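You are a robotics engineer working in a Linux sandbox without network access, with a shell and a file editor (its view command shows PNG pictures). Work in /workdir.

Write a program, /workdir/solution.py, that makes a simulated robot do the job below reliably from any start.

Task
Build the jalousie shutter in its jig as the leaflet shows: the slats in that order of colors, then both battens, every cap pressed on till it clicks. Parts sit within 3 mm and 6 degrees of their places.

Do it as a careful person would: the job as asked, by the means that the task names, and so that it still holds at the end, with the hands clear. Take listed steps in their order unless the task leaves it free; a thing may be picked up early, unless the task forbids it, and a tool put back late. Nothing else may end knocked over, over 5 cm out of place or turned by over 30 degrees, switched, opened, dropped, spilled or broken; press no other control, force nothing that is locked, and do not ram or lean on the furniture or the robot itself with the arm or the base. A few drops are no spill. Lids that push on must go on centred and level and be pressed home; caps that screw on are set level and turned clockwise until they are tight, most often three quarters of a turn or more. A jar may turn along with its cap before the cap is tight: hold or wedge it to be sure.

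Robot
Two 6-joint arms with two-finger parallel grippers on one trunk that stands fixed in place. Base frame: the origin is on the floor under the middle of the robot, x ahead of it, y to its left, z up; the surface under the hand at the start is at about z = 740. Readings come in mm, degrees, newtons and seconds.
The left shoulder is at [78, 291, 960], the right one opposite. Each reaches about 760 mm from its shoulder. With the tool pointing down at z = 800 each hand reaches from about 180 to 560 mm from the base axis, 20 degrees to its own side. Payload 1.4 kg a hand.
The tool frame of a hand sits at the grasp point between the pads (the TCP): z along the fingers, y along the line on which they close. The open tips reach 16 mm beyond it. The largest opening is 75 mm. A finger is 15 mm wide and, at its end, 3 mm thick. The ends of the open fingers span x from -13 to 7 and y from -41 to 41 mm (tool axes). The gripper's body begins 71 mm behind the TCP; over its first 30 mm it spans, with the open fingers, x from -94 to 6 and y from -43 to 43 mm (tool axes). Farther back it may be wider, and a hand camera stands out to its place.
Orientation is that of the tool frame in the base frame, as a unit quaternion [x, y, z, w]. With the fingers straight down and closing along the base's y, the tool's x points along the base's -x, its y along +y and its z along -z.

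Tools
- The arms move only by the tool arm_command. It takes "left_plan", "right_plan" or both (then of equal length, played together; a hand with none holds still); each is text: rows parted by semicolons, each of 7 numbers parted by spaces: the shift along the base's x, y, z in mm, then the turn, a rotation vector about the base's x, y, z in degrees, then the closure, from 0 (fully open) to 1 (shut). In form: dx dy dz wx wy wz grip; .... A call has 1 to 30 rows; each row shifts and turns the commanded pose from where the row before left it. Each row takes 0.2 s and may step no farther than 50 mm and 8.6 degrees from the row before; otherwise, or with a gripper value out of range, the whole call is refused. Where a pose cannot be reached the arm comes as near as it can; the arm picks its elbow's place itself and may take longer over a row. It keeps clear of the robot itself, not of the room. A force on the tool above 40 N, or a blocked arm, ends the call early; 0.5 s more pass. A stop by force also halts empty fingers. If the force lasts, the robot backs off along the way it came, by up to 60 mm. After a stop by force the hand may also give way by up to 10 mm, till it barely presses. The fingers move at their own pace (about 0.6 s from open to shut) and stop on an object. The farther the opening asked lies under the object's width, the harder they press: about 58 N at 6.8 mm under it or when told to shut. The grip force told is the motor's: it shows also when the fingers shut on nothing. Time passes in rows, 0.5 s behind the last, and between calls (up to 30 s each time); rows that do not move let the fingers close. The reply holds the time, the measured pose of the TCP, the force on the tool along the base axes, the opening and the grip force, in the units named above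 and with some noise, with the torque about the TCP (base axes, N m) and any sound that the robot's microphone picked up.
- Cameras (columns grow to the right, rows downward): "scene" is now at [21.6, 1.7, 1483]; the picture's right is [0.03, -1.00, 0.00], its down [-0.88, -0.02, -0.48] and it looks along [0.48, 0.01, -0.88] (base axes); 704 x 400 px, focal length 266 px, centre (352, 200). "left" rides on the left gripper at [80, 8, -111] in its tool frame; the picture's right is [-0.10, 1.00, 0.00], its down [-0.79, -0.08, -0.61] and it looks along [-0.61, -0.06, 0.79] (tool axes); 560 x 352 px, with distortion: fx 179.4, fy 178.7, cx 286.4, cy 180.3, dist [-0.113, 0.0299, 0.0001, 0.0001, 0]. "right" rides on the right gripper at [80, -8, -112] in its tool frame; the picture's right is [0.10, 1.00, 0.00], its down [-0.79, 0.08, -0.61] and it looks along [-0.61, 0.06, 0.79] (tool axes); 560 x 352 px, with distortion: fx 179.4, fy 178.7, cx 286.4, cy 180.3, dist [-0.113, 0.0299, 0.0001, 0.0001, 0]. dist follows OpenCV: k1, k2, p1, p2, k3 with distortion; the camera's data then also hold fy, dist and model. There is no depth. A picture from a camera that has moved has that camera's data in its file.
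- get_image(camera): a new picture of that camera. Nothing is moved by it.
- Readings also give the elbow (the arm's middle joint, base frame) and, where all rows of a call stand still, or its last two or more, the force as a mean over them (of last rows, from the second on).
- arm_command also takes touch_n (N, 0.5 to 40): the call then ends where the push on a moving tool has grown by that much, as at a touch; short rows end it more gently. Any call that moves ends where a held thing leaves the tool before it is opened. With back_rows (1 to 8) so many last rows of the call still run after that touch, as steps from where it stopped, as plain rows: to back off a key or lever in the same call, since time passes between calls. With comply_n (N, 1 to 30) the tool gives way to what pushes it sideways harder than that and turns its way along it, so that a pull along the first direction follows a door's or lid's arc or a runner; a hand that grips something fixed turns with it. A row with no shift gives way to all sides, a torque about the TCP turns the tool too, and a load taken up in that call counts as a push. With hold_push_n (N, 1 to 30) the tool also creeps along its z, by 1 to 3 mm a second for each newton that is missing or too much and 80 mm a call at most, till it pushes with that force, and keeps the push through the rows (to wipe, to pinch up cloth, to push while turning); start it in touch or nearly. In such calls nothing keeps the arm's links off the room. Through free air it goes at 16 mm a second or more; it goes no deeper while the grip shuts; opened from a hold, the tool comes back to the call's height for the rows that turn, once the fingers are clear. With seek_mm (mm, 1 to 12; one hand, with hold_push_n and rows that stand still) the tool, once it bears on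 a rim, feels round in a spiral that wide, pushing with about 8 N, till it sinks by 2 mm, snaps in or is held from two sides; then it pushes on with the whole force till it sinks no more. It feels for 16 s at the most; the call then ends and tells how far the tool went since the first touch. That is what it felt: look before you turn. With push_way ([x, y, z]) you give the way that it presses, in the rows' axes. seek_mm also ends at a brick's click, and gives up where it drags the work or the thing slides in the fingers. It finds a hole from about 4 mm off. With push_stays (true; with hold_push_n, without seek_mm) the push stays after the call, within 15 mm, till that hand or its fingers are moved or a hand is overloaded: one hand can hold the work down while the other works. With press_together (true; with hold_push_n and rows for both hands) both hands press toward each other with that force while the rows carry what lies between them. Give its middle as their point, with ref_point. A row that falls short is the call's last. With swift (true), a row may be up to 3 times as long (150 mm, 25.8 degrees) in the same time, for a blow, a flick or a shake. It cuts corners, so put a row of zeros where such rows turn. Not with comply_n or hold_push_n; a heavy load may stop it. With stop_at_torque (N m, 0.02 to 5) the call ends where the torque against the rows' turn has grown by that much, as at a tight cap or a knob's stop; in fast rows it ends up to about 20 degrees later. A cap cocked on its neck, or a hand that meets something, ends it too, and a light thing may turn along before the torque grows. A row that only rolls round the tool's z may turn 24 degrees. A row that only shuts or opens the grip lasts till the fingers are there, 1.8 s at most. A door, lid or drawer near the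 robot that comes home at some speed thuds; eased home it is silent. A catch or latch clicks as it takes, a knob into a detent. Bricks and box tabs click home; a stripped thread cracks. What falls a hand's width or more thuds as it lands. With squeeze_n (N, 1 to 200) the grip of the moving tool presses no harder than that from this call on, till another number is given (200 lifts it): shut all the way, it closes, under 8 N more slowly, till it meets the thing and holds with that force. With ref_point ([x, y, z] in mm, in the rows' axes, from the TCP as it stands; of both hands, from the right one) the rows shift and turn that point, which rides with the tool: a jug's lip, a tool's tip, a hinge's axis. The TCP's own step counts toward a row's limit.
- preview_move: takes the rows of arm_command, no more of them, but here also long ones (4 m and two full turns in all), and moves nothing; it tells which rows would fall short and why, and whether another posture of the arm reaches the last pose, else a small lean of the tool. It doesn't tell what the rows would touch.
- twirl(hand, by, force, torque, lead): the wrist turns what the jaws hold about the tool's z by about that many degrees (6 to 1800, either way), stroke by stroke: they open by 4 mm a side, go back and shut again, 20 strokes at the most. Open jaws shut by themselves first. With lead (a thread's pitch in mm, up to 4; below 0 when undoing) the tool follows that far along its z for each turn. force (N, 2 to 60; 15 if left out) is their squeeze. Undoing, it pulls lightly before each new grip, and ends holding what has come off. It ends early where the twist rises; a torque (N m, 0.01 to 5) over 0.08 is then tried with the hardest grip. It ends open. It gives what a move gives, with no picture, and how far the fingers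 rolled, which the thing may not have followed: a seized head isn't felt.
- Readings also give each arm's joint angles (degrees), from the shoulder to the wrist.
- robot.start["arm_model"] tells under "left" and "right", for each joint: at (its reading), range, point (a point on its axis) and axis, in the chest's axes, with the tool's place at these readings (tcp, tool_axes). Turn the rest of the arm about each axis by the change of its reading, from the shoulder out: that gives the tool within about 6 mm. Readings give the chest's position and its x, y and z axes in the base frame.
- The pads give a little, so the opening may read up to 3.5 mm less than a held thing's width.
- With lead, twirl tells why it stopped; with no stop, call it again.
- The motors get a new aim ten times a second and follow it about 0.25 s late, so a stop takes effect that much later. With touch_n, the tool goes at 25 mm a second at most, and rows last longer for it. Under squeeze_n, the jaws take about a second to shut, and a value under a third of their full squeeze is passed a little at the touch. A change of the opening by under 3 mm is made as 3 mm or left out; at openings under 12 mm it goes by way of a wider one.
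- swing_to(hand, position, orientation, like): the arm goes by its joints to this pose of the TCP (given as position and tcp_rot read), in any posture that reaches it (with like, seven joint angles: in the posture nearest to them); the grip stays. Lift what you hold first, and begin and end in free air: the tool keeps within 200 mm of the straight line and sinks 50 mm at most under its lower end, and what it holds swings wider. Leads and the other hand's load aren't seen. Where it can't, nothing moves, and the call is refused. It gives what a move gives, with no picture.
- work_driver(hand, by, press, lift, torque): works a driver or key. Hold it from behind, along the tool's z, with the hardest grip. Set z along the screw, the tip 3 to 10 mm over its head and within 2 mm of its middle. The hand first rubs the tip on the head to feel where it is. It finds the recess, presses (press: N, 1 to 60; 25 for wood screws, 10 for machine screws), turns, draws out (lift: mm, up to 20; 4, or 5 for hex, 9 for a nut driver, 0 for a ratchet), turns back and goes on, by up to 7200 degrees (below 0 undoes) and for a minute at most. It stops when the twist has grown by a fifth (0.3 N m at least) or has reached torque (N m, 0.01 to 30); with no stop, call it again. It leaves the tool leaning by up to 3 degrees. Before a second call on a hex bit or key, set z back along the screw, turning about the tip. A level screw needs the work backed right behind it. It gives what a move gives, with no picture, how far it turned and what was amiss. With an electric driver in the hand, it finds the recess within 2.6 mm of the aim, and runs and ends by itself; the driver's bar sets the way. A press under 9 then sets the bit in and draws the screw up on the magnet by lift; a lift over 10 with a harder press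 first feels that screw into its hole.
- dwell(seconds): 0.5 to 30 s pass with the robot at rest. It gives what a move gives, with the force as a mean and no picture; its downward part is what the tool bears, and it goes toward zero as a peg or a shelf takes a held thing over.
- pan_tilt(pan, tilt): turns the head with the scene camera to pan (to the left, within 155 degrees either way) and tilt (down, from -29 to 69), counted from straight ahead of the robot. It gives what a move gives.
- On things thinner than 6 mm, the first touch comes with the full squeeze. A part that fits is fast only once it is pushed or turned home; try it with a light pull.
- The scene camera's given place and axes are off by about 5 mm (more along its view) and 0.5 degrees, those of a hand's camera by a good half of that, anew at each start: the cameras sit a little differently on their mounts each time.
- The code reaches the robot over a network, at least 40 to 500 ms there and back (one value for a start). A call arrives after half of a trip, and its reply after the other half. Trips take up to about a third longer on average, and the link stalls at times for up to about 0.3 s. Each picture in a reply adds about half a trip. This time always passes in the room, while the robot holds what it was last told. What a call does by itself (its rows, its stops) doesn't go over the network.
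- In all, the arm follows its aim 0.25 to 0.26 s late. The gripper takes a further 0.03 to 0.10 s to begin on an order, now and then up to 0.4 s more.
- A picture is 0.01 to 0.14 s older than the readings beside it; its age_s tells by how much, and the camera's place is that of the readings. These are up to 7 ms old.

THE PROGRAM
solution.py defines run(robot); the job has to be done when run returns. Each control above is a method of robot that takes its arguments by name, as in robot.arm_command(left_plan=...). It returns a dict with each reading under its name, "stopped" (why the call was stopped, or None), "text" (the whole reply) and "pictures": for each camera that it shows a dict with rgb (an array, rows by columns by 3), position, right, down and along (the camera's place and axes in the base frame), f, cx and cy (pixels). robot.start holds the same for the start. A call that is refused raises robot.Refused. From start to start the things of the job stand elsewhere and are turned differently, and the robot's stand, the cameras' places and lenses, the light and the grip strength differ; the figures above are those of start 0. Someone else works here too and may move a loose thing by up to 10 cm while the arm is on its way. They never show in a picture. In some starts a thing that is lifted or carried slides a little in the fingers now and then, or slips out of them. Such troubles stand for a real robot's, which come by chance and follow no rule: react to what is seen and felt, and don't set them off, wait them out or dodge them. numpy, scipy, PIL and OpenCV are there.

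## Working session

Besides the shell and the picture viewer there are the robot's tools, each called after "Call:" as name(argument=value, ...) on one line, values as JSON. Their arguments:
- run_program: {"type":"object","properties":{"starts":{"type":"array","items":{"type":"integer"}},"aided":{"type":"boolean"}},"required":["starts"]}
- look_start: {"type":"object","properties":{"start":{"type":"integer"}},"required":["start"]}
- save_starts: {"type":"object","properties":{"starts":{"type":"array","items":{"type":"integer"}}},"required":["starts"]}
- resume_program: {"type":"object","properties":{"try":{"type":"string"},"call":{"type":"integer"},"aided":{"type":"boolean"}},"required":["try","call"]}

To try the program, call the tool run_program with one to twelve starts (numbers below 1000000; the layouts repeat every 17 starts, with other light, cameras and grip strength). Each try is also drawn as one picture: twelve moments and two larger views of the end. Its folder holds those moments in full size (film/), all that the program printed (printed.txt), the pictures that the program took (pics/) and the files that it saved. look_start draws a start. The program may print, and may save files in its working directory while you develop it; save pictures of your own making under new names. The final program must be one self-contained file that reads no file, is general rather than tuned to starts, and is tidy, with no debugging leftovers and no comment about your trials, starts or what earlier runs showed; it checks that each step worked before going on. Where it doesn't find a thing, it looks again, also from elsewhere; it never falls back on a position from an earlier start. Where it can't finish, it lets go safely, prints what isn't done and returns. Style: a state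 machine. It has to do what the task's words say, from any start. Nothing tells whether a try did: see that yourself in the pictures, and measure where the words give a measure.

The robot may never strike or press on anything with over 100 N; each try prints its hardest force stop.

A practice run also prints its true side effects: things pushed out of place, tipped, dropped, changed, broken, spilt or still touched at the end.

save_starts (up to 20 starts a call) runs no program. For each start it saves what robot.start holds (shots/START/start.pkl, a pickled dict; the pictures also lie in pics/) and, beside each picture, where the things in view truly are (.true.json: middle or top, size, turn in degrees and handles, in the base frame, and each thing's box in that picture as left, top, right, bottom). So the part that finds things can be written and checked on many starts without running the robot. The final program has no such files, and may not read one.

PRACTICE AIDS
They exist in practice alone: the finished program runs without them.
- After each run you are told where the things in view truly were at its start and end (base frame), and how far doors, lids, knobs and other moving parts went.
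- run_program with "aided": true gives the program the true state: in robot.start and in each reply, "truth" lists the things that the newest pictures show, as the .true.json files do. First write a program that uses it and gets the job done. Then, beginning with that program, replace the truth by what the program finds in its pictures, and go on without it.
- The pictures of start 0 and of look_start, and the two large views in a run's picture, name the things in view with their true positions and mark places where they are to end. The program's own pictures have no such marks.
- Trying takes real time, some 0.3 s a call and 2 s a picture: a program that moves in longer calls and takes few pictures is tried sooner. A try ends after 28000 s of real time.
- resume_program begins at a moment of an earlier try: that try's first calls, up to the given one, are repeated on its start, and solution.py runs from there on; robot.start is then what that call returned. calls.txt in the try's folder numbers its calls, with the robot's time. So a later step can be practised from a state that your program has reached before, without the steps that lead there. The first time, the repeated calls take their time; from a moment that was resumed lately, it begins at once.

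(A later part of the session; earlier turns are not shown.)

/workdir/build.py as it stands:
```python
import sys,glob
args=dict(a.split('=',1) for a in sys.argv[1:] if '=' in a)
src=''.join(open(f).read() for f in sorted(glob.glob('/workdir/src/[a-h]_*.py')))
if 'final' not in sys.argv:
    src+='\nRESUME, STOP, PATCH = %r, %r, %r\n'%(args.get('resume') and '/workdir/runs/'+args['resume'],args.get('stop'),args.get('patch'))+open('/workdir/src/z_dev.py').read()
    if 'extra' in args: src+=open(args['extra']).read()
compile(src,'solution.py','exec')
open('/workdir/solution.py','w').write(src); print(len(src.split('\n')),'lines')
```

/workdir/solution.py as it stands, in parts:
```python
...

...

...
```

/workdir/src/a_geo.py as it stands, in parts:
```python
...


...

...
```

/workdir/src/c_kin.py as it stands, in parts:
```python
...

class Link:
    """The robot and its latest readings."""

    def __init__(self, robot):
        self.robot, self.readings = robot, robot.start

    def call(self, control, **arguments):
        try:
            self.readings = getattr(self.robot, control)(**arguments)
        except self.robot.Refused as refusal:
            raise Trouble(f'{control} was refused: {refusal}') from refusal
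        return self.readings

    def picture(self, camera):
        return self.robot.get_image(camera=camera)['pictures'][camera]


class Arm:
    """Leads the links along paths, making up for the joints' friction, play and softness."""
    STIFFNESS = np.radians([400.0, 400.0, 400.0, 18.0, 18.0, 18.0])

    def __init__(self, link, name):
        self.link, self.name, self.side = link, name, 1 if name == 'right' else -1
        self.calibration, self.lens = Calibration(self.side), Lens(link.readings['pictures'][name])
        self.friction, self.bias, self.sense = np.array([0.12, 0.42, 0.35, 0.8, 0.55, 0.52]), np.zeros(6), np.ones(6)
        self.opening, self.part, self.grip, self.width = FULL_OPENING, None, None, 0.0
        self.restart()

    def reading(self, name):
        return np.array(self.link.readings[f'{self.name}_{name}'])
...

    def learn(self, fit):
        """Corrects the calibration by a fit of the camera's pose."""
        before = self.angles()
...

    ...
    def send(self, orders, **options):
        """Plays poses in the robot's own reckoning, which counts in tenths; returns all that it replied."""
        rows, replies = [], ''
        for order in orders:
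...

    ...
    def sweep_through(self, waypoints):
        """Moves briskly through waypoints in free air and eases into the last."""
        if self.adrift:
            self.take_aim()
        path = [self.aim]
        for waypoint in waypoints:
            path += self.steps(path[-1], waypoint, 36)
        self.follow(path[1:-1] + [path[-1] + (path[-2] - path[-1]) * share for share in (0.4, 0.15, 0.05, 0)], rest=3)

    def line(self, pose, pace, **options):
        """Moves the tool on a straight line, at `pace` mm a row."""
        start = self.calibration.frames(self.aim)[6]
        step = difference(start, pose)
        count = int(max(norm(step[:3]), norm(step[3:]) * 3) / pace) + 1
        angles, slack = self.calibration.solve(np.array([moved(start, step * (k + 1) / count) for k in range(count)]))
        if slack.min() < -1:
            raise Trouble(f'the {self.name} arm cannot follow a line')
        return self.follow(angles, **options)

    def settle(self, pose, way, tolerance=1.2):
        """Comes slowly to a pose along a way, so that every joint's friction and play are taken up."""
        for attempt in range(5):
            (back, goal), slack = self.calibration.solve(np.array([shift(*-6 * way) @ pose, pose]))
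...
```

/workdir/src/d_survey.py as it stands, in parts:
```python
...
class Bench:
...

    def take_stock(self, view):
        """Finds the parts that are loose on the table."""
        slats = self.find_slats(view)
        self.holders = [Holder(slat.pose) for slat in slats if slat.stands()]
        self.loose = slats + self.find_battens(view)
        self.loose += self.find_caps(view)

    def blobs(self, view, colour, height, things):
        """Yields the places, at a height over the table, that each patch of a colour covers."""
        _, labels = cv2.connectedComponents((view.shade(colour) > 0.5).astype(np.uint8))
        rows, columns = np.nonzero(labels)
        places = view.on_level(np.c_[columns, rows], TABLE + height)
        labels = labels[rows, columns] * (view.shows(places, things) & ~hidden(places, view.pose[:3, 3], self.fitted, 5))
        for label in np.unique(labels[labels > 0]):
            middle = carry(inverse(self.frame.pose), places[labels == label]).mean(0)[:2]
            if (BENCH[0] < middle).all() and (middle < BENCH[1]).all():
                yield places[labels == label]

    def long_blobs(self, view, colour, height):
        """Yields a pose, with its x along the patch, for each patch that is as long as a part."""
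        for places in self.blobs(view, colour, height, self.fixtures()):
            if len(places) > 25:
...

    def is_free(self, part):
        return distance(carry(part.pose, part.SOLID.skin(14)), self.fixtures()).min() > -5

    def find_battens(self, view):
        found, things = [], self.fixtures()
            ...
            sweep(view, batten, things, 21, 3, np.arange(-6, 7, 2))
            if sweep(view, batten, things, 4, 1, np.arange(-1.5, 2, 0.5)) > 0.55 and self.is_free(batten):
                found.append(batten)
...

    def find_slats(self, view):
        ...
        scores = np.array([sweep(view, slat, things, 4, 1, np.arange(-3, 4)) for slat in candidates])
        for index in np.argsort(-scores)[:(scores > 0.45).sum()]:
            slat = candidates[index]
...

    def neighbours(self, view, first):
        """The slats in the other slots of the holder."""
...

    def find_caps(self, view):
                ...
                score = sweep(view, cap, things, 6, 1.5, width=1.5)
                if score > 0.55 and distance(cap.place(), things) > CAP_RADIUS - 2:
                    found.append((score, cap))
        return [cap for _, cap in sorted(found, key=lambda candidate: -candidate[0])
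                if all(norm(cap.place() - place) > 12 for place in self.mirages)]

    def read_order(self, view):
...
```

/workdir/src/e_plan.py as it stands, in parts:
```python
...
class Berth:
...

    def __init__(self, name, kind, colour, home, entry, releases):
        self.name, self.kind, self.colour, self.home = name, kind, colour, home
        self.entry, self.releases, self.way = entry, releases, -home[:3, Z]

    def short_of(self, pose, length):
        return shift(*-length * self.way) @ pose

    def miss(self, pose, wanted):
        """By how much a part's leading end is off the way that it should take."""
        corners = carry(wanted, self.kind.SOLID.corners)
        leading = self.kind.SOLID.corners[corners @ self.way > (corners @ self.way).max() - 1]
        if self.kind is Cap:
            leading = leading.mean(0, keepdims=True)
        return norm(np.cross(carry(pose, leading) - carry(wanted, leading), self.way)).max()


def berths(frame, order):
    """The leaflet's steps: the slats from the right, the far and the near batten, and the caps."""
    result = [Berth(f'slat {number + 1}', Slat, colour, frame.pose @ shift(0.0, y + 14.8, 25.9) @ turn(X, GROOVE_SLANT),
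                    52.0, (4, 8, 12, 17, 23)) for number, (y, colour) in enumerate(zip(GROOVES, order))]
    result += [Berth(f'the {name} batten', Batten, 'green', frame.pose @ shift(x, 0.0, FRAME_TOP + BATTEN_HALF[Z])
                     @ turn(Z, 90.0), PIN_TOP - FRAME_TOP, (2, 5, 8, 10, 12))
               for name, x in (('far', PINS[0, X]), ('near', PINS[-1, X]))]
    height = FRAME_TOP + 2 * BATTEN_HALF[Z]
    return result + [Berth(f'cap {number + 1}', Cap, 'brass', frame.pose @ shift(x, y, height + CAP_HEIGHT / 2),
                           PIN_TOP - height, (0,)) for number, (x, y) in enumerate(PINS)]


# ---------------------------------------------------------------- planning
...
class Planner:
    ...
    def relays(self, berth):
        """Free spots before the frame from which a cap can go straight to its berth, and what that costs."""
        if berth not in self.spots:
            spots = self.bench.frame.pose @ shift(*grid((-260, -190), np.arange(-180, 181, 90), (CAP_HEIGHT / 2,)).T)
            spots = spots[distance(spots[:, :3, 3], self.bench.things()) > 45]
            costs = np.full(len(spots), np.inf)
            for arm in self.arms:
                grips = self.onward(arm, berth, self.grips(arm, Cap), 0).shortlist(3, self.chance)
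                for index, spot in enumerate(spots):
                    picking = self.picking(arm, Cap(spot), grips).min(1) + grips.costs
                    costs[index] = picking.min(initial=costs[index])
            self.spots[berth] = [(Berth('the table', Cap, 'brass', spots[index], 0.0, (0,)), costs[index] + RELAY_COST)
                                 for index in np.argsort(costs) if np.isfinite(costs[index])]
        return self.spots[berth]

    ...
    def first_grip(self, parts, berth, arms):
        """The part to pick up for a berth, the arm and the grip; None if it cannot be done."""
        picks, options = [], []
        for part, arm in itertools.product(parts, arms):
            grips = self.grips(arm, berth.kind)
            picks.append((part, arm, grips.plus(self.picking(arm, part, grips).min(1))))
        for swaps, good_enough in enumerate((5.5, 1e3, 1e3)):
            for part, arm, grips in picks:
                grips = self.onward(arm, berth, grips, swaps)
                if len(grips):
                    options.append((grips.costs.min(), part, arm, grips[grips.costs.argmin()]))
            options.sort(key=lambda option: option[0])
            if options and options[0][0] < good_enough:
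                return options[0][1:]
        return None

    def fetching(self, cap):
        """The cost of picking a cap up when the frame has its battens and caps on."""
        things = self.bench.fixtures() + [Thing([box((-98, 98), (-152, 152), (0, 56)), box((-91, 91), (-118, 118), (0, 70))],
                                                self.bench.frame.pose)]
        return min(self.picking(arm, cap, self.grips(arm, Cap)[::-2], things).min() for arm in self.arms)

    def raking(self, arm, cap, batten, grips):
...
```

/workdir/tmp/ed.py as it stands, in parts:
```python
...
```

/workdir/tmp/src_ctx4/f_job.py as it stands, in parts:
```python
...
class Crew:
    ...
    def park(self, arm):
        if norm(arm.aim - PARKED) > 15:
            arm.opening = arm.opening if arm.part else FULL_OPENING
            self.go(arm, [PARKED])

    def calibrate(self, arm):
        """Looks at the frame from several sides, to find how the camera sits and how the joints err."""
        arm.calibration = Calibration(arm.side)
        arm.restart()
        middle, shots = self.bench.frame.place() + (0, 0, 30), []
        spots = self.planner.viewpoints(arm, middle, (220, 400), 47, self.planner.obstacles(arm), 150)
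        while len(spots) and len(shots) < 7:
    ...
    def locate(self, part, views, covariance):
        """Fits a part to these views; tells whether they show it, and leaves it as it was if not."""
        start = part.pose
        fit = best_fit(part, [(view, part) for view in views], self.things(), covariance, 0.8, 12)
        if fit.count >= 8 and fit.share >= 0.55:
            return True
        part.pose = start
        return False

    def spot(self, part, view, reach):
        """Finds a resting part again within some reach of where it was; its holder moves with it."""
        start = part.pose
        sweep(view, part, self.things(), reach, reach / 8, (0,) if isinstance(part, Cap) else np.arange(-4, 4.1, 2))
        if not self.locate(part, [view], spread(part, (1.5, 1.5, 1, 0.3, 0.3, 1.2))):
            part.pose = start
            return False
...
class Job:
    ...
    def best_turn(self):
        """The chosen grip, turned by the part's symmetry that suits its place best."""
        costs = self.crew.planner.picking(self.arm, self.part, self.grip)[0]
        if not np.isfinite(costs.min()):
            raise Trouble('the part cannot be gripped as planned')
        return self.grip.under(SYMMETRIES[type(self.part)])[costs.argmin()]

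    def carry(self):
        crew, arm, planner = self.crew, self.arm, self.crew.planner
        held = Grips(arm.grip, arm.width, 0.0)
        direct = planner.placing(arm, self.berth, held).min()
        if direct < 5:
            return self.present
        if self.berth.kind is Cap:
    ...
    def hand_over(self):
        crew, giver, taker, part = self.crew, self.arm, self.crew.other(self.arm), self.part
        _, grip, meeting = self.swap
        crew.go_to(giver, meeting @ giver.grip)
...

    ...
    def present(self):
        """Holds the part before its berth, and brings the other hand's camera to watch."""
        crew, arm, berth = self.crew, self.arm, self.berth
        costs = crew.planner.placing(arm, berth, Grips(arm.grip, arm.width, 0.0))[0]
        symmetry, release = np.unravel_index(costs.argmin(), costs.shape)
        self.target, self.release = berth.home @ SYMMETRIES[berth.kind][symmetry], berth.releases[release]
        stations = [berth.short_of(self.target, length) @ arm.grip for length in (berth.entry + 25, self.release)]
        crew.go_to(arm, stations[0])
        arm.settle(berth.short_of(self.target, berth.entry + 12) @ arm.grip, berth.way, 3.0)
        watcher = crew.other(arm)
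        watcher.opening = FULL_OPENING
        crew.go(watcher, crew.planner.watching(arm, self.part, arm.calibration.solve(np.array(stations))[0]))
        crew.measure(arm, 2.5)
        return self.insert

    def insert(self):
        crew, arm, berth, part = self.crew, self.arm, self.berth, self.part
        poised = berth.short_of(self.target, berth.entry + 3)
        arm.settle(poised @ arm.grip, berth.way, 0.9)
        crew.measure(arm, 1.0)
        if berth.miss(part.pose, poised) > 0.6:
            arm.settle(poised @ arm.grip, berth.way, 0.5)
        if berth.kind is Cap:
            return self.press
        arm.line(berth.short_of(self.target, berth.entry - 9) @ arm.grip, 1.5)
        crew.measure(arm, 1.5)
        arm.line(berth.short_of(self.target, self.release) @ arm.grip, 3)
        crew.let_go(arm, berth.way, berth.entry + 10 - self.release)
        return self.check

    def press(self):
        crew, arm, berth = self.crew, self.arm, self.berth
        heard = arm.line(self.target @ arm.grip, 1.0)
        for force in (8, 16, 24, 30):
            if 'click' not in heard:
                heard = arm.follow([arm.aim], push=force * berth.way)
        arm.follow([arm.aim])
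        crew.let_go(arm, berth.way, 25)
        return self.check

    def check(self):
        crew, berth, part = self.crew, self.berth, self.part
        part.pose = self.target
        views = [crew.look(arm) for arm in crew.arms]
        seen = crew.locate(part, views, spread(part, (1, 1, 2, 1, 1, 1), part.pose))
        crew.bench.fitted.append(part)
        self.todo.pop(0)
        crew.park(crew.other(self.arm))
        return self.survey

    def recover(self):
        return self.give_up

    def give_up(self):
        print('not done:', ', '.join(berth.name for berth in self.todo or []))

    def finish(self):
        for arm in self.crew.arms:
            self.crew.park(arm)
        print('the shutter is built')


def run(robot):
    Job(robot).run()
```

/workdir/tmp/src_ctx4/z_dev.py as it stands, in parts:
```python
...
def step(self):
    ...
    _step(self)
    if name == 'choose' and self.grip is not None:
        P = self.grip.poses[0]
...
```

```bash
cd /workdir; python3 - <<'E'
exec(open('tmp/ed.py').read())
# ---- survey
f='d_survey.py'
between(f,"    def take_stock(self, view):","    def blobs(",'''    def take_stock(self, view):
        """Adds the loose parts that a view shows, and keeps the holder's empty pieces while it has not moved."""
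        for find in (self.find_slats, self.find_battens, self.find_caps):
            self.loose += [part for part in find(view) if self.is_new(part)]
        filled = [Holder(part.pose) for part in self.loose if isinstance(part, Slat) and part.stands()]
        if filled and self.in_holder(filled[0]):
            filled += [piece for piece in self.holders if distance(piece.place() - (0, 0, 20), filled) > 0]
        self.holders = filled or self.holders

    def in_holder(self, slat):
        return any(norm(slat.place() - piece.place()) < 12 for piece in self.holders)

    def is_new(self, part):
        return all(other.colour != part.colour or norm(other.place() - part.place()) > 20 for other in self.loose)

    def is_real(self, part):
        """Tells whether a part could lie there, and has not been looked for there in vain."""
        return (all(norm(part.place() - place) > 12 for place in self.mirages)
                and distance(carry(part.pose, part.SOLID.skin(14)), self.fixtures()).min() > -5)

''')
between(f,"    def is_free(self, part):","    def find_battens","")
sub(f,"> 0.55 and self.is_free(batten)","> 0.55 and self.is_real(batten)")
between(f,"        for index in np.argsort(-scores)","    def neighbours",'''        scores += [0.3 * self.in_holder(slat) for slat in candidates]
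        for index in np.argsort(-scores)[:(scores > 0.45).sum()]:
            slat = candidates[index]
            behind = view.on_level(view.project(slat.place()[None]), TABLE)
            if self.is_real(slat) and not hidden(behind, view.pose[:3, 3], found, 8)[0]:
                found += [slat] + (self.neighbours(view, slat) if slat.stands() else [])
        return [slat for index, slat in enumerate(found)
                if all(norm(slat.place() - other.place()) > 25 for other in found[:index])]

''')
sub(f,'''                if score > 0.55 and distance(cap.place(), things) > CAP_RADIUS - 2:
                    found.append((score, cap))
        return [cap for _, cap in sorted(found, key=lambda candidate: -candidate[0])
                if all(norm(cap.place() - place) > 12 for place in self.mirages)]
''','''                if score > 0.55 and distance(cap.place(), things) > CAP_RADIUS - 2 and self.is_real(cap):
                    found.append((score, cap))
        return [cap for _, cap in sorted(found, key=lambda candidate: -candidate[0])]
''')
# ---- arm
f='c_kin.py'
between(f,"class Link:","class Arm:",'''class Link:
    """The robot, its latest readings, and whether it has heard something click."""

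    def __init__(self, robot):
        self.robot, self.readings, self.clicked = robot, robot.start, False

    def ask(self, control, **arguments):
        try:
            reply = getattr(self.robot, control)(**arguments)
        except self.robot.Refused as refusal:
            raise Trouble(f'{control} was refused: {refusal}') from refusal
        self.clicked |= bool(re.search('heard:.*(snap|click)', reply['text']))
        return reply

    def call(self, control, **arguments):
        self.readings = self.ask(control, **arguments)
        return self.readings

    def picture(self, camera):
        return self.ask('get_image', camera=camera)['pictures'][camera]


''')
sub(f,'''        self.opening, self.part, self.grip, self.width = FULL_OPENING, None, None, 0.0
        self.restart()
''','''        self.opening, self.part, self.grip, self.width = FULL_OPENING, None, None, 0.0
        self.order = self.joints = self.aim = self.turning_point = self.haven = self.adrift = None
        self.restart()
''')
sub(f,'''    def learn(self, fit):
        """Corrects the calibration by''','''    def lag(self, way):
        """How far the tool has stayed behind its aim."""
        return (self.calibration.frames(self.aim)[6] - self.tool())[:3, 3] @ way

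    def holds(self):
        return self.part is not None and self.reading('grip_width') > self.width - 5

    def learn(self, fit):
        """Corrects the calibration by''')
sub(f,'''which counts in tenths; returns all that it replied."""
        rows, replies = [], \'\'''','''which counts in tenths."""
        rows = []''')
sub(f,"def send(self, orders, **options):","def send(self, orders):")
sub(f,"';'.join(rows[first:first + 30])}, **options)\n            replies += reply['text']\n","';'.join(rows[first:first + 30])})\n")
sub(f,'''        self.carry_part()
        return replies
''','''        self.carry_part()
        if self.part and not self.holds():
            raise Trouble('the part has left the fingers')
''')
sub(f,"        return self.send(orders + orders[-1:] * rest)","        self.send(orders + orders[-1:] * rest)")
sub(f,'''        """Moves briskly through waypoints in free air and eases into the last."""
        if self.adrift:
            self.take_aim()
        path = [self.aim]
''','''        """Moves briskly through waypoints in free air and eases into the last, its haven for close work."""
        if self.adrift:
            self.take_aim()
        path, self.haven = [self.aim], None
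''')
sub(f,"(0.4, 0.15, 0.05, 0)], rest=3)\n","(0.4, 0.15, 0.05, 0)], rest=3)\n        self.haven = self.calibration.frames(self.aim)[6]\n")
sub(f,"def line(self, pose, pace, **options):","def line(self, pose, pace):")
sub(f,"        return self.follow(angles, **options)","        self.follow(angles)")
sub('a_geo.py',"import itertools\n","import contextlib\nimport itertools\nimport re\n")
# ---- planner
f='e_plan.py'
between(f,"class Berth:","def berths(",'''class Berth:
    """Where a part belongs. It goes in along its z and meets the frame `entry` mm before it is home;
    `releases` lists how far from home it may be let go."""

    def __init__(self, name, kind, colour, home, entry, releases):
        self.name, self.kind, self.colour, self.home = name, kind, colour, home
        self.entry, self.releases, self.way = entry, releases, -home[:3, Z]

    def short_of(self, pose, length):
        return shift(*-length * self.way) @ pose

    def offsets(self, pose, wanted):
        """By how much the corners of a part's leading end are off where they should be."""
        corners = carry(wanted, self.kind.SOLID.corners)
        leading = self.kind.SOLID.corners[corners @ self.way > (corners @ self.way).max() - 1]
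        if self.kind is Cap:
            leading = leading.mean(0, keepdims=True)
        return carry(pose, leading) - carry(wanted, leading)

    def aside(self, pose, wanted):
        return norm(np.cross(self.offsets(pose, wanted), self.way)).max()

    def behind(self, pose, wanted):
        return -(self.offsets(pose, wanted) @ self.way).min()


''')
sub(f,"PART_SKIN = {","POKES = pokes()\nPART_SKIN = {")
between(f,"    def relays(self, berth):","    def onward(",'''    def free_spots(self):
        """Places on the table, before the frame, where a cap can be put down."""
        spots = shift(*grid((-265, -195), np.arange(-180, 181, 90), (CAP_HEIGHT / 2,)).T)
        spots = self.bench.frame.pose @ spots
        return [Berth('the table', Cap, 'brass', spot, 0.0, (0,))
                for spot in spots[distance(spots[:, :3, 3], self.bench.things()) > 45]]

    def relays(self, berth):
        """Free spots from which a cap can go straight to its berth, and what that costs."""
        if berth not in self.spots:
            grips = [self.onward(arm, berth, self.grips(arm, Cap), 0).shortlist(8, self.chance) for arm in self.arms]
            costs = {spot: min((self.picking(arm, Cap(spot.home), some).min(1) + some.costs).min(initial=np.inf)
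                               for arm, some in zip(self.arms, grips)) for spot in self.free_spots()}
            self.spots[berth] = [(spot, costs[spot] + RELAY_COST) for spot in sorted(costs, key=costs.get)
                                 if np.isfinite(costs[spot])]
        return self.spots[berth]

''')
between(f,"    def first_grip(","    def fetching(",'''    def first_grip(self, parts, berth):
        """The part to pick up for a berth, the arm and the grip; None if it cannot be done."""
        picks, options = [], []
        for part, arm in itertools.product(parts, self.arms):
            grips = self.grips(arm, berth.kind)
            picks.append((part, arm, grips.plus(self.picking(arm, part, grips).min(1))))
        for swaps, good_enough in enumerate((5.5, 1e3, 1e3)):
            for part, arm, grips in picks:
                grips = self.onward(arm, berth, grips, swaps)
                if len(grips):
                    options.append((grips.costs.min(), part, arm, grips[grips.costs.argmin()]))
            options.sort(key=lambda option: option[0])
            if options and options[0][0] < good_enough:
                return options[0][1:]
        return None

    def errand(self, caps, limit):
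        """A free spot, and the cap, the arm and the grip to bring one of these there; None if that costs too much."""
        options = []
        for cap, arm in itertools.product(caps, self.arms):
            grips = self.grips(arm, Cap)
            grips = grips.plus(self.picking(arm, cap, grips).min(1) - grips.costs)
            for spot in self.free_spots() if len(grips) and grips.costs.min() < limit else []:
                costs = grips.costs + self.placing(arm, spot, grips).min((1, 2))
                options.append((costs.min(), spot, cap, arm, grips[costs.argmin()]))
        best = min(options, key=lambda option: option[0], default=(np.inf,))
        return best[1:] if np.isfinite(best[0]) else None

''')
sub(f,"the cost, the grip, the tool's last pose and the stroke.","the cost, the grip, the batten's last pose and the stroke.")
sub(f,"grips[best // len(HALF_TURNS)], poses[-1] @ turned.poses[best], (RUN_UP + length) * way)","grips[best // len(HALF_TURNS)], poses[-1] @ HALF_TURNS[best % len(HALF_TURNS)],\n                       (RUN_UP + length) * way)")
sub(f,"BATTEN_HALF[Z] - CAP_HEIGHT / 2)\n                        @ turn(Y, dip)","BATTEN_HALF[Z] - CAP_HEIGHT / 2 - 1)\n                        @ turn(Y, dip)")
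sub(f,"    def hand_over(self, giver, berth, swaps):",'''    def poking(self, part, point, way, stretch):
        """The arm and the pose of its shut hand that best push on a point of a part."""
        tools, things = shift(*point) @ POKES.poses, self.bench.things()
        costs = np.array([self.rate(arm, shift(*-2 * way) @ tools, 0.0, way, stretch, things) for arm in self.arms])
        palms = np.array([distance(arm.skin(tools, 0.0)[0][:, -len(PALM_SKIN[1]):], [part]).min(1) for arm in self.arms])
        costs = np.where(palms > 5, costs + POKES.costs + 2 * norm(tools[:, :3, Z] - way), np.inf)
        if not np.isfinite(costs.min()):
            raise Trouble('no hand gets at the part to push it')
        which, pose = np.unravel_index(costs.argmin(), costs.shape)
        return self.arms[which], tools[pose]

    def resting(self, arm):
        """A pose of the tool at which what it holds lies low and just touches a free place of the table."""
        tools = (shift(*grid((330, 420), np.arange(-400, 401, 100), (0,)).T)[:, None] @ POKES.poses[::2]).reshape(-1, 4, 4)
        skin = carry(inverse(arm.grip), PART_SKIN[type(arm.part)])
        tools = shift(z=TABLE - carry(tools, skin)[..., Z].min(-1)) @ tools
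        points, things = carry(tools, skin), self.bench.things()
        costs = self.rate(arm, tools, arm.width + LET_GO, UPRIGHT, STAND_OFF, things) + points[..., Z].mean(-1) / 3
        return tools[np.where(distance(points, things).min(-1) > 15, costs, np.inf).argmin()]

    def hand_over(self, giver, berth, swaps):''')
between(f,"    def watching(self, worker","    def route(",'''    def lookouts(self, arm, part, known, in_view, in_the_way):
        """Angles from which an arm's camera adds most to what is known of a part's pose, the best first."""
        things = self.bench.things() + [part] + in_the_way
        candidates = self.viewpoints(arm, part.place(), (150, 400), 20, things, 60)
        if self.whole_room(arm, arm.aim[None], FULL_OPENING, things)[0] > 20:
            candidates = np.vstack([candidates, arm.aim])
        known = known + inverse(spread(part, (2,) * 6))
        sizes = np.r_[1, 1, 1, [np.radians(max(norm(part.SOLID.extent), 25))] * 3] ** 2
        costs = [np.sqrt(np.diag(inverse(known + self.insight(arm, angles, FULL_OPENING, part, in_view))) @ sizes)
                 * (1 + 0.001 * norm(angles - arm.aim)) for angles in candidates]
        return np.vstack([candidates[np.argsort(costs)], PARKED])

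    def watching(self, worker, poses):
        """Lookouts for the idle arm while the other takes its part through these poses; the first one counts."""
        stations, part = worker.calibration.solve(poses @ worker.grip)[0], copy.copy(worker.part)
        part.pose, bodies = poses[0], [worker.body(angles) for angles in stations]
        known = self.insight(worker, stations[0], worker.width, part, [])
        return self.lookouts(self.other(worker), part, known, bodies[0], sum(bodies, [worker.part]))

''')
sub('a_geo.py',"import contextlib\n","import contextlib\nimport copy\n")
f='f_job.py'
between(f,"    def locate(self, part, views, covariance):","    def spot(",'''    def locate(self, part, views, covariance, tries=12):
        """Fits a part to these views; tells whether they show it, and leaves it as it was if not."""
        start = part.pose
        fit = best_fit(part, [(view, part) for view in views], self.things(), covariance, 0.8, tries)
        if fit.count >= 8 and fit.share >= 0.55:
            return True
        part.pose = start
        return False

''')
sub(f,"spread(part, (1.5, 1.5, 1, 0.3, 0.3, 1.2))","spread(part, (2, 2, 0.7, 0.3, 0.3, 1.2))")
between(f,"    def let_go(self, arm",None,'''    @staticmethod
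    def let_go(arm, length=WITHDRAWAL):
        """Opens a hand a little and draws it straight back."""
        arm.part, arm.haven = None, None
        arm.set_jaws(arm.width + LET_GO)
        arm.width = 0.0
        arm.line(arm.tool() @ shift(z=-length), 6)

    @staticmethod
    def draw_back(arm):
        """Takes a hand back to where its close work began, with its part if it still holds one."""
        if not arm.holds():
            arm.part, arm.width = None, 0.0
            if arm.opening == 0:
                arm.set_jaws(arm.reading('grip_width') + LET_GO)
        haven, arm.haven = arm.haven, None
        if haven is not None and gap(arm.tool(), haven)[0] > 5:
            arm.line(haven, 5)

    def bear_down(self, arm, way, forces):
        """Pushes harder step by step until something clicks; an overload ends it, too."""
        with contextlib.suppress(Trouble):
            for force in forces:
                if not self.link.clicked:
                    arm.follow([arm.aim], push=force * way)
            arm.follow([arm.aim])

    def measure(self, arm, cameras, size):
        """Finds with these arms' cameras how a part, which may have slid by about `size`, sits in the fingers."""
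        views, part, pad = [self.look(each) for each in cameras], arm.part, arm.tool() @ shift(*PAD)
        for slide, tries in ((size, 12), (6.0, 25), (12.0, 40)):
            covariance = spread(part, (slide, 0.6, slide, 1.2, 1.5 * slide, 1.2), pad)
            if arm not in cameras:
                covariance += spread(part, (size,) * 3 + (0.5,) * 3)
            if self.locate(part, views, covariance, tries):
                arm.grip = inverse(part.pose) @ arm.tool()
                return
        raise Trouble('the part is not seen in the hand')

    def outlooks(self):
        """Yields views of the bench from elsewhere: with the head turned, then from the hands."""
        for pan, tilt in HEAD_TURNS[1:]:
            view = self.overview(pan, tilt)
            self.bench.steady(view)
            yield view
        for arm in self.arms:
            for x, y in grid((700, 550, 350), (100, 400)):
                spot = np.array([x, -arm.side * y, TABLE])
                angles = self.planner.viewpoints(arm, spot, (250, 380), 30, self.planner.obstacles(arm), 40)
                eyes = (arm.calibration.frames(angles)[:, 6] @ arm.calibration.mount)[:, :3, 3]
                self.go(arm, np.vstack([angles[np.argsort(norm((eyes - spot)[:, :2]))], PARKED]))
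                yield self.look(arm)
            self.park(arm)


# ---------------------------------------------------------------- the job

class Job:
    """The state machine: each state is a method that returns the next state.

    find_bench > calibrate > read_leaflet, and then for each berth:
    survey > choose > pick > carry > present > align > insert or press > check.
    carry may lead through rake, hand_over or set_down, and check through inspect and push_home.
    A step that fails leads to recover, and too many failures at one berth to give_up.
    """
    SETBACKS = 12

    def __init__(self, robot):
        self.crew = Crew(robot)
        self.calibrated, self.votes, self.todo, self.stranded = [], 0.0, None, []
        self.part = self.arm = self.grip = self.berth = self.target = self.release = self.plan = None
        self.setbacks = self.entries = 0
        self.state = self.find_bench

    def run(self):
        while self.state:
            self.step()

    def step(self):
        try:
            self.state = self.state()
        except (Trouble, ValueError) as trouble:
            print(f'{self.state.__name__}: {trouble}')
            self.setbacks += 1
            self.state = self.give_up if self.setbacks > self.SETBACKS else self.recover

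    def replan(self):
        crew = self.crew
        crew.planner = Planner(crew.arms, crew.bench, crew.chance, 0.15 * self.setbacks)

    def find_bench(self):
        crew = self.crew
        for arm in crew.arms:
            arm.sweep_through([PARKED])
        view = crew.overview(*HEAD_TURNS[self.setbacks % len(HEAD_TURNS)])
        crew.bench = Bench(view)
        crew.bench.take_stock(view)
        self.votes = crew.bench.read_order(view)
        self.replan()
        return self.calibrate

    def calibrate(self):
        for arm in self.crew.arms:
            if arm not in self.calibrated:
                self.crew.calibrate(arm)
                self.calibrated.append(arm)
        return self.read_leaflet

    def read_leaflet(self):
        crew, bench, leaflet = self.crew, self.crew.bench, self.crew.bench.leaflet
        panel = carry(leaflet.pose, np.array([[0.0, -155.0, 65.0]]))[0]
        arm = crew.arms[(int(panel[Y] < 0) + self.setbacks) % 2]
        angles = crew.planner.viewpoints(arm, panel, (230, 380), 30, crew.planner.obstacles(arm), 60)
        eyes = (arm.calibration.frames(angles)[:, 6] @ arm.calibration.mount)[:, :3, 3]
        crew.go(arm, angles[np.argsort(norm(eyes - (panel - 230 * leaflet.pose[:3, X])))])
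        view = crew.look(arm)
        best_fit(leaflet, [(view, leaflet)], crew.things(), spread(leaflet, (3, 3, 2, 0.3, 0.5, 0.7)), 0.7, 8)
        self.votes = self.votes + 2 * bench.read_order(view)
        order = [SLAT_COLOURS[index] for index in self.votes.argmax(1)]
        if sorted(order) != sorted(SLAT_COLOURS * 2):
            raise Trouble('the order of the colours is not clear')
        print('the leaflet shows, from the right:', ', '.join(order))
        self.todo, self.setbacks = berths(bench.frame, order), 0
        return self.survey

    def survey(self):
        crew = self.crew
        for arm in crew.arms:
            crew.park(arm)
        if not self.todo:
            return self.finish
        view = crew.overview(*HEAD_TURNS[0])
        crew.bench.steady(view)
        crew.bench.loose, self.berth, self.target = [], self.todo[0], None
        crew.bench.take_stock(view)
        return self.choose if self.stock(self.berth.colour) else self.search

    def stock(self, colour):
        """The loose parts of a colour, as many as are still needed."""
        needed = sum(berth.colour == colour for berth in self.todo)
        return [part for part in self.crew.bench.loose if part.colour == colour][:needed]

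    def search(self):
        self.crew.bench.mirages = self.crew.bench.mirages[-1:] if self.setbacks % 2 else []
        for view in self.crew.outlooks():
            self.crew.bench.take_stock(view)
            if self.stock(self.berth.colour):
                return self.choose
        raise Trouble(f'no part for {self.berth.name} is in sight')

    def choose(self):
        """Chooses a part and a grip. Caps that would be hard to get later are brought nearer before the battens go on."""
        self.replan()
        planner, parts = self.crew.planner, self.stock(self.berth.colour)
        self.stranded = [cap for cap in self.stock('brass') if self.berth.kind is Batten and planner.fetching(cap) > 3.5]
        errand = planner.errand(self.stranded, 3.0)
        choice = None if errand or not self.stranded else planner.rake_grip(parts, self.stranded)
        errand = errand or (None if choice else planner.errand(self.stranded, np.inf))
        if errand:
            self.berth, *choice = errand
        choice = choice or planner.first_grip(parts, self.berth)
        if choice is None:
            raise Trouble(f'no grip brings a part to {self.berth.name}')
        self.part, self.arm, self.grip = choice
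        return self.pick

    def pick(self):
        crew, arm, part = self.crew, self.arm, self.part
        crew.park(crew.other(arm))
        arm.opening = FULL_OPENING
        crew.go_to(arm, shift(z=STAND_OFF + 10) @ part.pose @ self.best_turn().poses[0])
        view = crew.look(arm)
        if not crew.spot(part, view, 16):
            crew.bench.mirages.append(part.place())
            raise Trouble('the part is not where it was seen')
        for thing in crew.bench.loose:
            if thing is not part and not isinstance(thing, Slat) and norm(thing.place() - part.place()) < 220:
                crew.spot(thing, view, 10)
        grip = self.best_turn()
        arm.opening = min(grip.widths[0] + GAPE, FULL_OPENING)
        crew.go_to(arm, shift(z=STAND_OFF - 10) @ part.pose @ grip.poses[0])
        arm.settle(shift(z=18.0) @ part.pose @ grip.poses[0], UPRIGHT, 3.0)
        if not crew.spot(part, crew.look(arm), 4):
            raise Trouble('the part is no longer in its place')
        crew.close_on(arm, part, grip, UPRIGHT)
        crew.bench.loose.remove(part)
        arm.line(shift(z=STAND_OFF) @ arm.tool(), 6)
        arm.haven = None
        return self.carry

    def best_turn(self):
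        """The chosen grip, turned by the part's symmetry that suits its place best."""
        costs = self.crew.planner.picking(self.arm, self.part, self.grip)[0]
        if not np.isfinite(costs.min()):
            raise Trouble('the part cannot be gripped as planned')
        return self.grip.under(SYMMETRIES[type(self.part)])[costs.argmin()]

    def held(self):
        return Grips(self.arm.grip, self.arm.width, 0.0)

    def carry(self):
        """Decides how the held part goes on."""
        arm, planner = self.arm, self.crew.planner
        if self.berth is not self.todo[0]:
            return self.set_down
        for cap in self.stranded:
            strokes = list(planner.raking(arm, cap, self.part, self.held()))
            if strokes:
                self.plan = (cap, *min(strokes, key=lambda stroke: stroke[0])[2:])
                return self.rake
        self.stranded = []
        direct = planner.placing(arm, self.berth, self.held()).min()
        if self.berth.kind is Cap:
            return self.present if np.isfinite(direct) and self.setbacks % 4 < 3 else self.relay
        self.plan = None if direct < 5 else planner.hand_over(arm, self.berth, 1)
        if np.isfinite(direct) and (self.plan is None or direct < self.plan[0] + 1):
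            return self.present
        self.plan = self.plan or planner.hand_over(arm, self.berth, 2)
        if self.plan is None:
            raise Trouble('the part cannot be passed on')
        return self.hand_over

    def rake(self):
        """Draws a cap nearer with the side of the held batten."""
        crew, arm, (cap, end, stroke) = self.crew, self.arm, self.plan
        start, drawn = shift(*-stroke) @ end, shift(*stroke - RUN_UP * unit(stroke))
        crew.go_to(arm, shift(z=STAND_OFF) @ start @ arm.grip)
        crew.measure(arm, [arm], 2.0)
        arm.settle(start @ arm.grip, UPRIGHT, 4.0)
        arm.haven = None
        arm.line(end @ arm.grip, 4)
        arm.line(shift(*-12 * unit(stroke)) @ end @ arm.grip, 4)
        arm.line(shift(z=STAND_OFF) @ arm.tool(), 6)
        cap.pose = drawn @ cap.pose
        crew.spot(cap, crew.look(arm), 24)
        self.stranded.remove(cap)
        return self.carry

    def hand_over(self):
        crew, giver, taker, part = self.crew, self.arm, self.crew.other(self.arm), self.part
        _, grip, meeting = self.plan
        crew.park(taker)
        crew.go_to(giver, meeting @ giver.grip)
        taker.opening = FULL_OPENING
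        crew.go_to(taker, part.pose @ grip.poses[0] @ shift(z=-STAND_OFF - 15))
        for back, size in ((STAND_OFF + 15, 2.0), (24, 0.7)):
            tool = part.pose @ grip.poses[0]
            taker.settle(tool @ shift(z=-back), tool[:3, Z], 3.0)
            crew.measure(giver, [taker], size)
            taker.opening = grip.widths[0] + GAPE
        crew.close_on(taker, part, grip, tool[:3, Z])
        self.arm, taker.haven = taker, None
        crew.let_go(giver, STAND_OFF + 15)
        crew.park(giver)
        return self.carry

    def relay(self):
        """Chooses a spot on the table from which the held cap can be taken anew."""
        planner = self.crew.planner
        costs = {spot: cost + planner.placing(self.arm, spot, self.held()).min()
                 for spot, cost in planner.relays(self.berth)}
        if not np.isfinite(min(costs.values(), default=np.inf)):
            raise Trouble('the cap cannot be put down')
        self.berth = min(costs, key=costs.get)
        return self.set_down

    def set_down(self):
        crew, arm = self.crew, self.arm
        crew.park(crew.other(arm))
        costs = crew.planner.placing(arm, self.berth, self.held())[0, :, 0]
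        pose = self.berth.home @ SYMMETRIES[Cap][costs.argmin()]
        crew.go_to(arm, shift(z=25.0) @ pose @ arm.grip)
        arm.settle(shift(z=8.0) @ pose @ arm.grip, UPRIGHT, 2.0)
        arm.line(shift(z=-2.0) @ pose @ arm.grip, 2)
        crew.bench.loose.append(arm.part)
        crew.let_go(arm)
        return self.survey

    def present(self):
        """Holds the part before its berth, and brings the other hand's camera to watch."""
        crew, arm, berth, watcher = self.crew, self.arm, self.berth, self.crew.other(self.arm)
        costs = crew.planner.placing(arm, berth, self.held())[0]
        symmetry, release = np.unravel_index(costs.argmin(), costs.shape)
        self.target, self.release = berth.home @ SYMMETRIES[berth.kind][symmetry], berth.releases[release]
        poses = np.array([berth.short_of(self.target, length) for length in (berth.entry + 3, berth.entry + 25, self.release)])
        crew.park(watcher)
        crew.go_to(arm, poses[1] @ arm.grip)
        crew.go(watcher, crew.planner.watching(arm, poses))
        crew.measure(arm, [watcher, arm], 2.5)
        return self.align

    def align(self):
        """Lines the part up just before its berth; after a blocked entry it aims a little to one side."""
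        crew, arm, berth = self.crew, self.arm, self.berth
        aside = berth.home[:3, :3] @ turn(Z, 137.5 * self.entries)[:3, Y] * 0.8 * np.sqrt(self.entries)
        poised = shift(*aside) @ berth.short_of(self.target, berth.entry + 3)
        arm.settle(poised @ arm.grip, berth.way, 0.9)
        for _ in range(3):
            crew.measure(arm, [crew.other(arm), arm], 1.0)
            miss = berth.aside(self.part.pose, poised)
            if miss > 0.7 or abs(berth.behind(self.part.pose, poised)) > 2.5:
                arm.settle(poised @ arm.grip, berth.way, 0.5)
            if miss < 1.2:
                break
        self.entries += 1
        self.plan = berth.short_of(poised, -berth.entry - 3)
        return self.press if berth.kind is Cap else self.insert

    def insert(self):
        crew, arm, berth = self.crew, self.arm, self.berth
        for length in (berth.entry - 9, 0.7 * berth.entry)[:1 + (berth.kind is Slat)]:
            arm.line(berth.short_of(self.plan, length) @ arm.grip, 1.5)
            if arm.lag(berth.way) > 6.5:
                raise Trouble(f'{berth.name} does not go in')
        crew.measure(arm, [crew.other(arm), arm], 1.5)
        if berth.behind(self.part.pose, self.target) > 0.82 * berth.entry:
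            raise Trouble(f'{berth.name} has not gone in at both ends')
        arm.line(berth.short_of(self.target, self.release) @ arm.grip, 3)
        crew.let_go(arm)
        return self.check

    def press(self):
        crew, arm, berth = self.crew, self.arm, self.berth
        crew.link.clicked = False
        arm.line(self.plan @ arm.grip, 1.0)
        if arm.lag(berth.way) > 5.5 and not crew.link.clicked:
            raise Trouble(f'{berth.name} does not go over its pin')
        crew.bear_down(arm, berth.way, PRESSES)
        if not crew.link.clicked:
            raise Trouble(f'{berth.name} does not click')
        self.accept(self.target)
        crew.let_go(arm)
        return self.survey

    def accept(self, pose):
        """Counts the part as fitted."""
        self.part.pose = pose
        self.crew.bench.fitted.append(self.part)
        self.todo.pop(0)
        self.target, self.setbacks, self.entries = None, 0, 0

    def find_in_berth(self, views):
        """Finds the part on its way into its berth; tells whether it is there."""
        part, berth, fits = self.part, self.berth, []
        pairs = [(view, part) for view in views]
        for share in (0.0, 0.15, 0.4, 0.7):
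            part.pose = berth.short_of(self.target, share * berth.entry)
            covariance = spread(part, (1, 1, 2.5, 1, 1.5, 1), part.pose)
            fits.append(best_fit(part, pairs, self.crew.things(), covariance, 0.75, 4))
            if fits[-1].share > 0.75:
                break
        fit = max(fits, key=lambda fit: fit.count * fit.share)
        part.pose = fit.pose
        return fit.count > 12 and fit.share > 0.45 and berth.aside(part.pose, self.target) < 5

    def is_home(self):
        if self.berth.kind is Cap:
            return self.crew.link.clicked
        return self.berth.behind(self.part.pose, self.target) < 2.5

    def check(self):
        if not (self.find_in_berth([self.crew.look(arm) for arm in self.crew.arms]) and self.is_home()):
            return self.inspect
        self.accept(self.target)
        return self.survey

    def inspect(self):
        """Looks at the berth again, from each side, with the hands out of the way."""
        crew, views, known = self.crew, [], np.zeros((6, 6))
        for arm in (self.arm, crew.other(self.arm)):
            crew.park(arm)
        self.part.pose = self.target
        for arm in crew.arms:
            crew.go(arm, crew.planner.lookouts(arm, self.part, known, [], crew.other(arm).body()))
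            views.append(crew.look(arm))
            known = crew.planner.insight(arm, arm.aim, FULL_OPENING, self.part, [])
            crew.park(arm)
        if not self.find_in_berth(views):
            self.target = None
            raise Trouble(f'{self.berth.name} is not in its place')
        if not self.is_home():
            return self.push_home
        self.accept(self.target)
        return self.survey

    def push_home(self):
        """Pushes, with shut fingers, the end of the part that is farthest from home."""
        crew, berth, part = self.crew, self.berth, self.part
        ends = grid((0.0,) if berth.kind is Cap else (-0.5, 0.0, 0.5), (0,), (1,)) * berth.kind.SOLID.extent
        ends = carry(inverse(self.target) @ berth.home, ends)
        points, homes = carry(part.pose, ends), carry(self.target, ends)
        lags = (homes - points) @ berth.way
        end = lags.argmax() if np.ptp(lags) > 1.5 else len(ends) // 2
        self.arm, tool = crew.planner.poking(part, homes[end], berth.way, lags[end] + 20)
        self.arm.opening = 0.0
        crew.go_to(self.arm, berth.short_of(tool, lags[end] + 20))
        crew.look(self.arm)
        self.arm.settle(berth.short_of(tool, lags[end] + 4), berth.way)
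        self.arm.line(tool, 1.5)
        crew.link.clicked = False
        crew.bear_down(self.arm, berth.way, PRESSES if berth.kind is Cap else PRESSES[:1])
        raise Trouble(f'{berth.name} had to be pushed')

    def recover(self):
        crew = self.crew
        for arm in sorted(crew.arms, key=Arm.holds):
            crew.draw_back(arm)
        if crew.bench is None:
            return self.find_bench
        self.replan()
        if self.todo is None:
            return self.calibrate
        if self.arm and self.arm.part:
            return self.carry
        return self.survey if self.target is None else self.inspect

    def give_up(self):
        crew = self.crew
        for arm in crew.arms:
            with contextlib.suppress(Trouble, ValueError):
                crew.draw_back(arm)
                if arm.part:
                    tool = crew.planner.resting(arm)
                    crew.go_to(arm, shift(z=STAND_OFF) @ tool)
                    arm.line(tool, 3)
                    crew.let_go(arm)
                if crew.planner:
                    crew.park(arm)
        print('not done:', ', '.join(berth.name for berth in self.todo) if self.todo else 'the shutter')

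    @staticmethod
    def finish():
        print('the shutter is built')


def run(robot):
    Job(robot).run()
''')
sub(f,"class Crew:","HEAD_TURNS = ((0.0, 52.0), (-25.0, 60.0), (25.0, 60.0))\nPRESSES = (10.0, 17.0, 24.0, 31.0)\n\n\nclass Crew:")
sub(f,"def overview(self, pan=0.0, tilt=52.0):","def overview(self, pan, tilt):")
f='z_dev.py'
sub(f,"def locate(self, part, views, covariance):\n    r = _locate(self, part, views, covariance)","def locate(self, part, views, covariance, tries=12):\n    r = _locate(self, part, views, covariance, tries)")
sub(f,"    r = self.robot.get_image(camera=camera)\n","    r = self.ask('get_image', camera=camera)\n")
sub(f,"    _step(self)\n","""    state = self.state
    def guarded():
        try: return state()
        except ValueError: dlog(traceback.format_exc()); raise
    guarded.__name__ = name; self.state = guarded
    _step(self)
    if name in ('check', 'inspect'): dlog('   verdict', self.state.__name__)
""")
sub(f,"if name == 'choose' and self.grip is not None:","if name == 'choose' and self.state == self.pick:")
E
python3 build.py && python3 -c "
import ast,sys
exec(open('/workdir/solution.py').read())
print('ok')"; awk 'length>125' src/[a-f]_*.py | wc -l
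```

```text
2225 lines
ok
2
```

```bash
cd /workdir; python3 - <<'E'
exec(open('tmp/ed.py').read())
f='e_plan.py'
between(f,"class Berth:","    def short_of",'''class Berth:
    """Where a part belongs. It goes in along its z and meets the frame `entry` mm before it is home.

    `stops` lists how far from home its going in is checked, and `releases` how far from home it may be let go.
    """

    def __init__(self, name, kind, colour, home, entry=0.0, stops=(), releases=(0,)):
        self.name, self.kind, self.colour, self.home, self.way = name, kind, colour, home, -home[:3, Z]
        self.entry, self.stops, self.releases = entry, stops, releases

''')
sub(f,"52.0, (4, 8, 12, 17, 23))","52.0, (43, 36), (4, 8, 12, 17, 23))")
sub(f,"PIN_TOP - FRAME_TOP, (2, 5, 8, 10, 12))","PIN_TOP - FRAME_TOP, (8,), (2, 5, 8, 10, 12))")
sub(f,"PIN_TOP - height, (0,))","PIN_TOP - height)")
sub(f,"'brass', spot, 0.0, (0,))","'brass', spot)")
f='f_job.py'
sub(f,'''        if norm(arm.aim - PARKED) > 15:
            arm.opening = arm.opening if arm.part else FULL_OPENING
            self.go(arm, [PARKED])
''','''        if norm(arm.aim - PARKED) > 15:
            self.go(arm, [PARKED])
        arm.opening = arm.opening if arm.part else FULL_OPENING

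    def park_both(self):
        with contextlib.suppress(Trouble):
            self.park(self.arms[0])
        for arm in reversed(self.arms):
            self.park(arm)
''')
sub(f,'''            print(f'{self.state.__name__}: {trouble}')
            self.setbacks += 1
            self.state = self.give_up if self.setbacks > self.SETBACKS else self.recover
''','''            self.state = self.setback(trouble, self.recover)

    def setback(self, what, remedy):
        print(f'{self.state.__name__}: {what}')
        self.setbacks += 1
        return remedy if self.setbacks <= self.SETBACKS else self.give_up
''')
sub(f,"    SETBACKS = 12\n","    SETBACKS, ROUNDS = 15, 25\n")
sub(f,"self.target = self.release = self.plan = None\n        self.setbacks = self.entries = 0","self.target = self.release = self.aimed = None\n        self.stroke = self.swap = None\n        self.setbacks = self.rounds = self.entries = 0")
sub(f,'''        for arm in crew.arms:
            crew.park(arm)
        if not self.todo:
            return self.finish
''','''        crew.park_both()
        self.rounds += 1
        if not self.todo or self.rounds > self.ROUNDS:
            return self.give_up if self.todo else self.finish
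''')
sub(f,'''        crew.park(crew.other(arm))
        arm.opening = FULL_OPENING
''','''        crew.park(crew.other(arm))
        arm.opening, crew.link.clicked, self.entries = FULL_OPENING, False, 0
''')
sub(f,"self.plan = (cap, *min(","self.stroke = (cap, *min(")
sub(f,"self.crew, self.arm, self.plan\n","self.crew, self.arm, self.stroke\n")
sub(f,"self.setbacks % 4 < 3 else","self.entries < 3 else")
between(f,"        self.plan = None if direct","    def rake",'''        self.swap = None if direct < 5 and self.entries != 4 else planner.hand_over(arm, self.berth, 1)
        if np.isfinite(direct) and (self.swap is None or (direct < self.swap[0] + 1 and self.entries != 4)):
            return self.present
        self.swap = self.swap or planner.hand_over(arm, self.berth, 2)
        if self.swap is None:
            raise Trouble('the part cannot be passed on')
        return self.hand_over

''')
sub(f,"meeting = self.plan","meeting = self.swap")
sub(f,"        taker.opening = FULL_OPENING\n","")
sub(f,"self.arm, taker.haven = taker, None","self.arm, taker.haven, self.entries = taker, None, 0")
sub(f,"self.plan = berth.short_of(poised, -berth.entry - 3)","self.aimed = shift(*aside) @ self.target")
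sub(f,"        for length in (berth.entry - 9, 0.7 * berth.entry)[:1 + (berth.kind is Slat)]:\n            arm.line(berth.short_of(self.plan, length)","        for length in berth.stops:\n            arm.line(berth.short_of(self.aimed, length)")
between(f,"    def press(self):","    def find_in_berth",'''    def press(self):
        crew, arm, berth = self.crew, self.arm, self.berth
        arm.line(self.aimed @ arm.grip, 1.0)
        if arm.lag(berth.way) > 5.5 and not crew.link.clicked:
            raise Trouble(f'{berth.name} does not go over its pin')
        crew.bear_down(arm, berth.way, PRESSES)
        if not crew.link.clicked or berth.behind(self.part.pose, self.target) > 6:
            crew.link.clicked = False
            raise Trouble(f'{berth.name} does not click')
        self.accept()
        crew.let_go(arm)
        return self.survey

    def accept(self):
        """Counts the part as fitted."""
        self.part.pose, self.target, self.setbacks, self.rounds = self.target, None, 0, 0
        self.crew.bench.fitted.append(self.part)
        self.todo.pop(0)

''')
s=open('src/'+f).read().replace("self.accept(self.target)","self.accept()"); open('src/'+f,'w').write(s)
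sub(f,'''        for arm in (self.arm, crew.other(self.arm)):
            crew.park(arm)
''','''        crew.park_both()
''')
sub(f,"            return self.push_home\n","            return self.setback(f'{self.berth.name} is not home', self.push_home)\n")
sub(f,'''        crew.link.clicked = False
        crew.bear_down(self.arm, berth.way, PRESSES if berth.kind is Cap else PRESSES[:1])
        raise Trouble(f'{berth.name} had to be pushed')
''','''        crew.bear_down(self.arm, berth.way, PRESSES if berth.kind is Cap else PRESSES[:1])
        self.arm.line(self.arm.haven, 5)
        return self.inspect
''')
E
python3 build.py
```

```text
2234 lines
```

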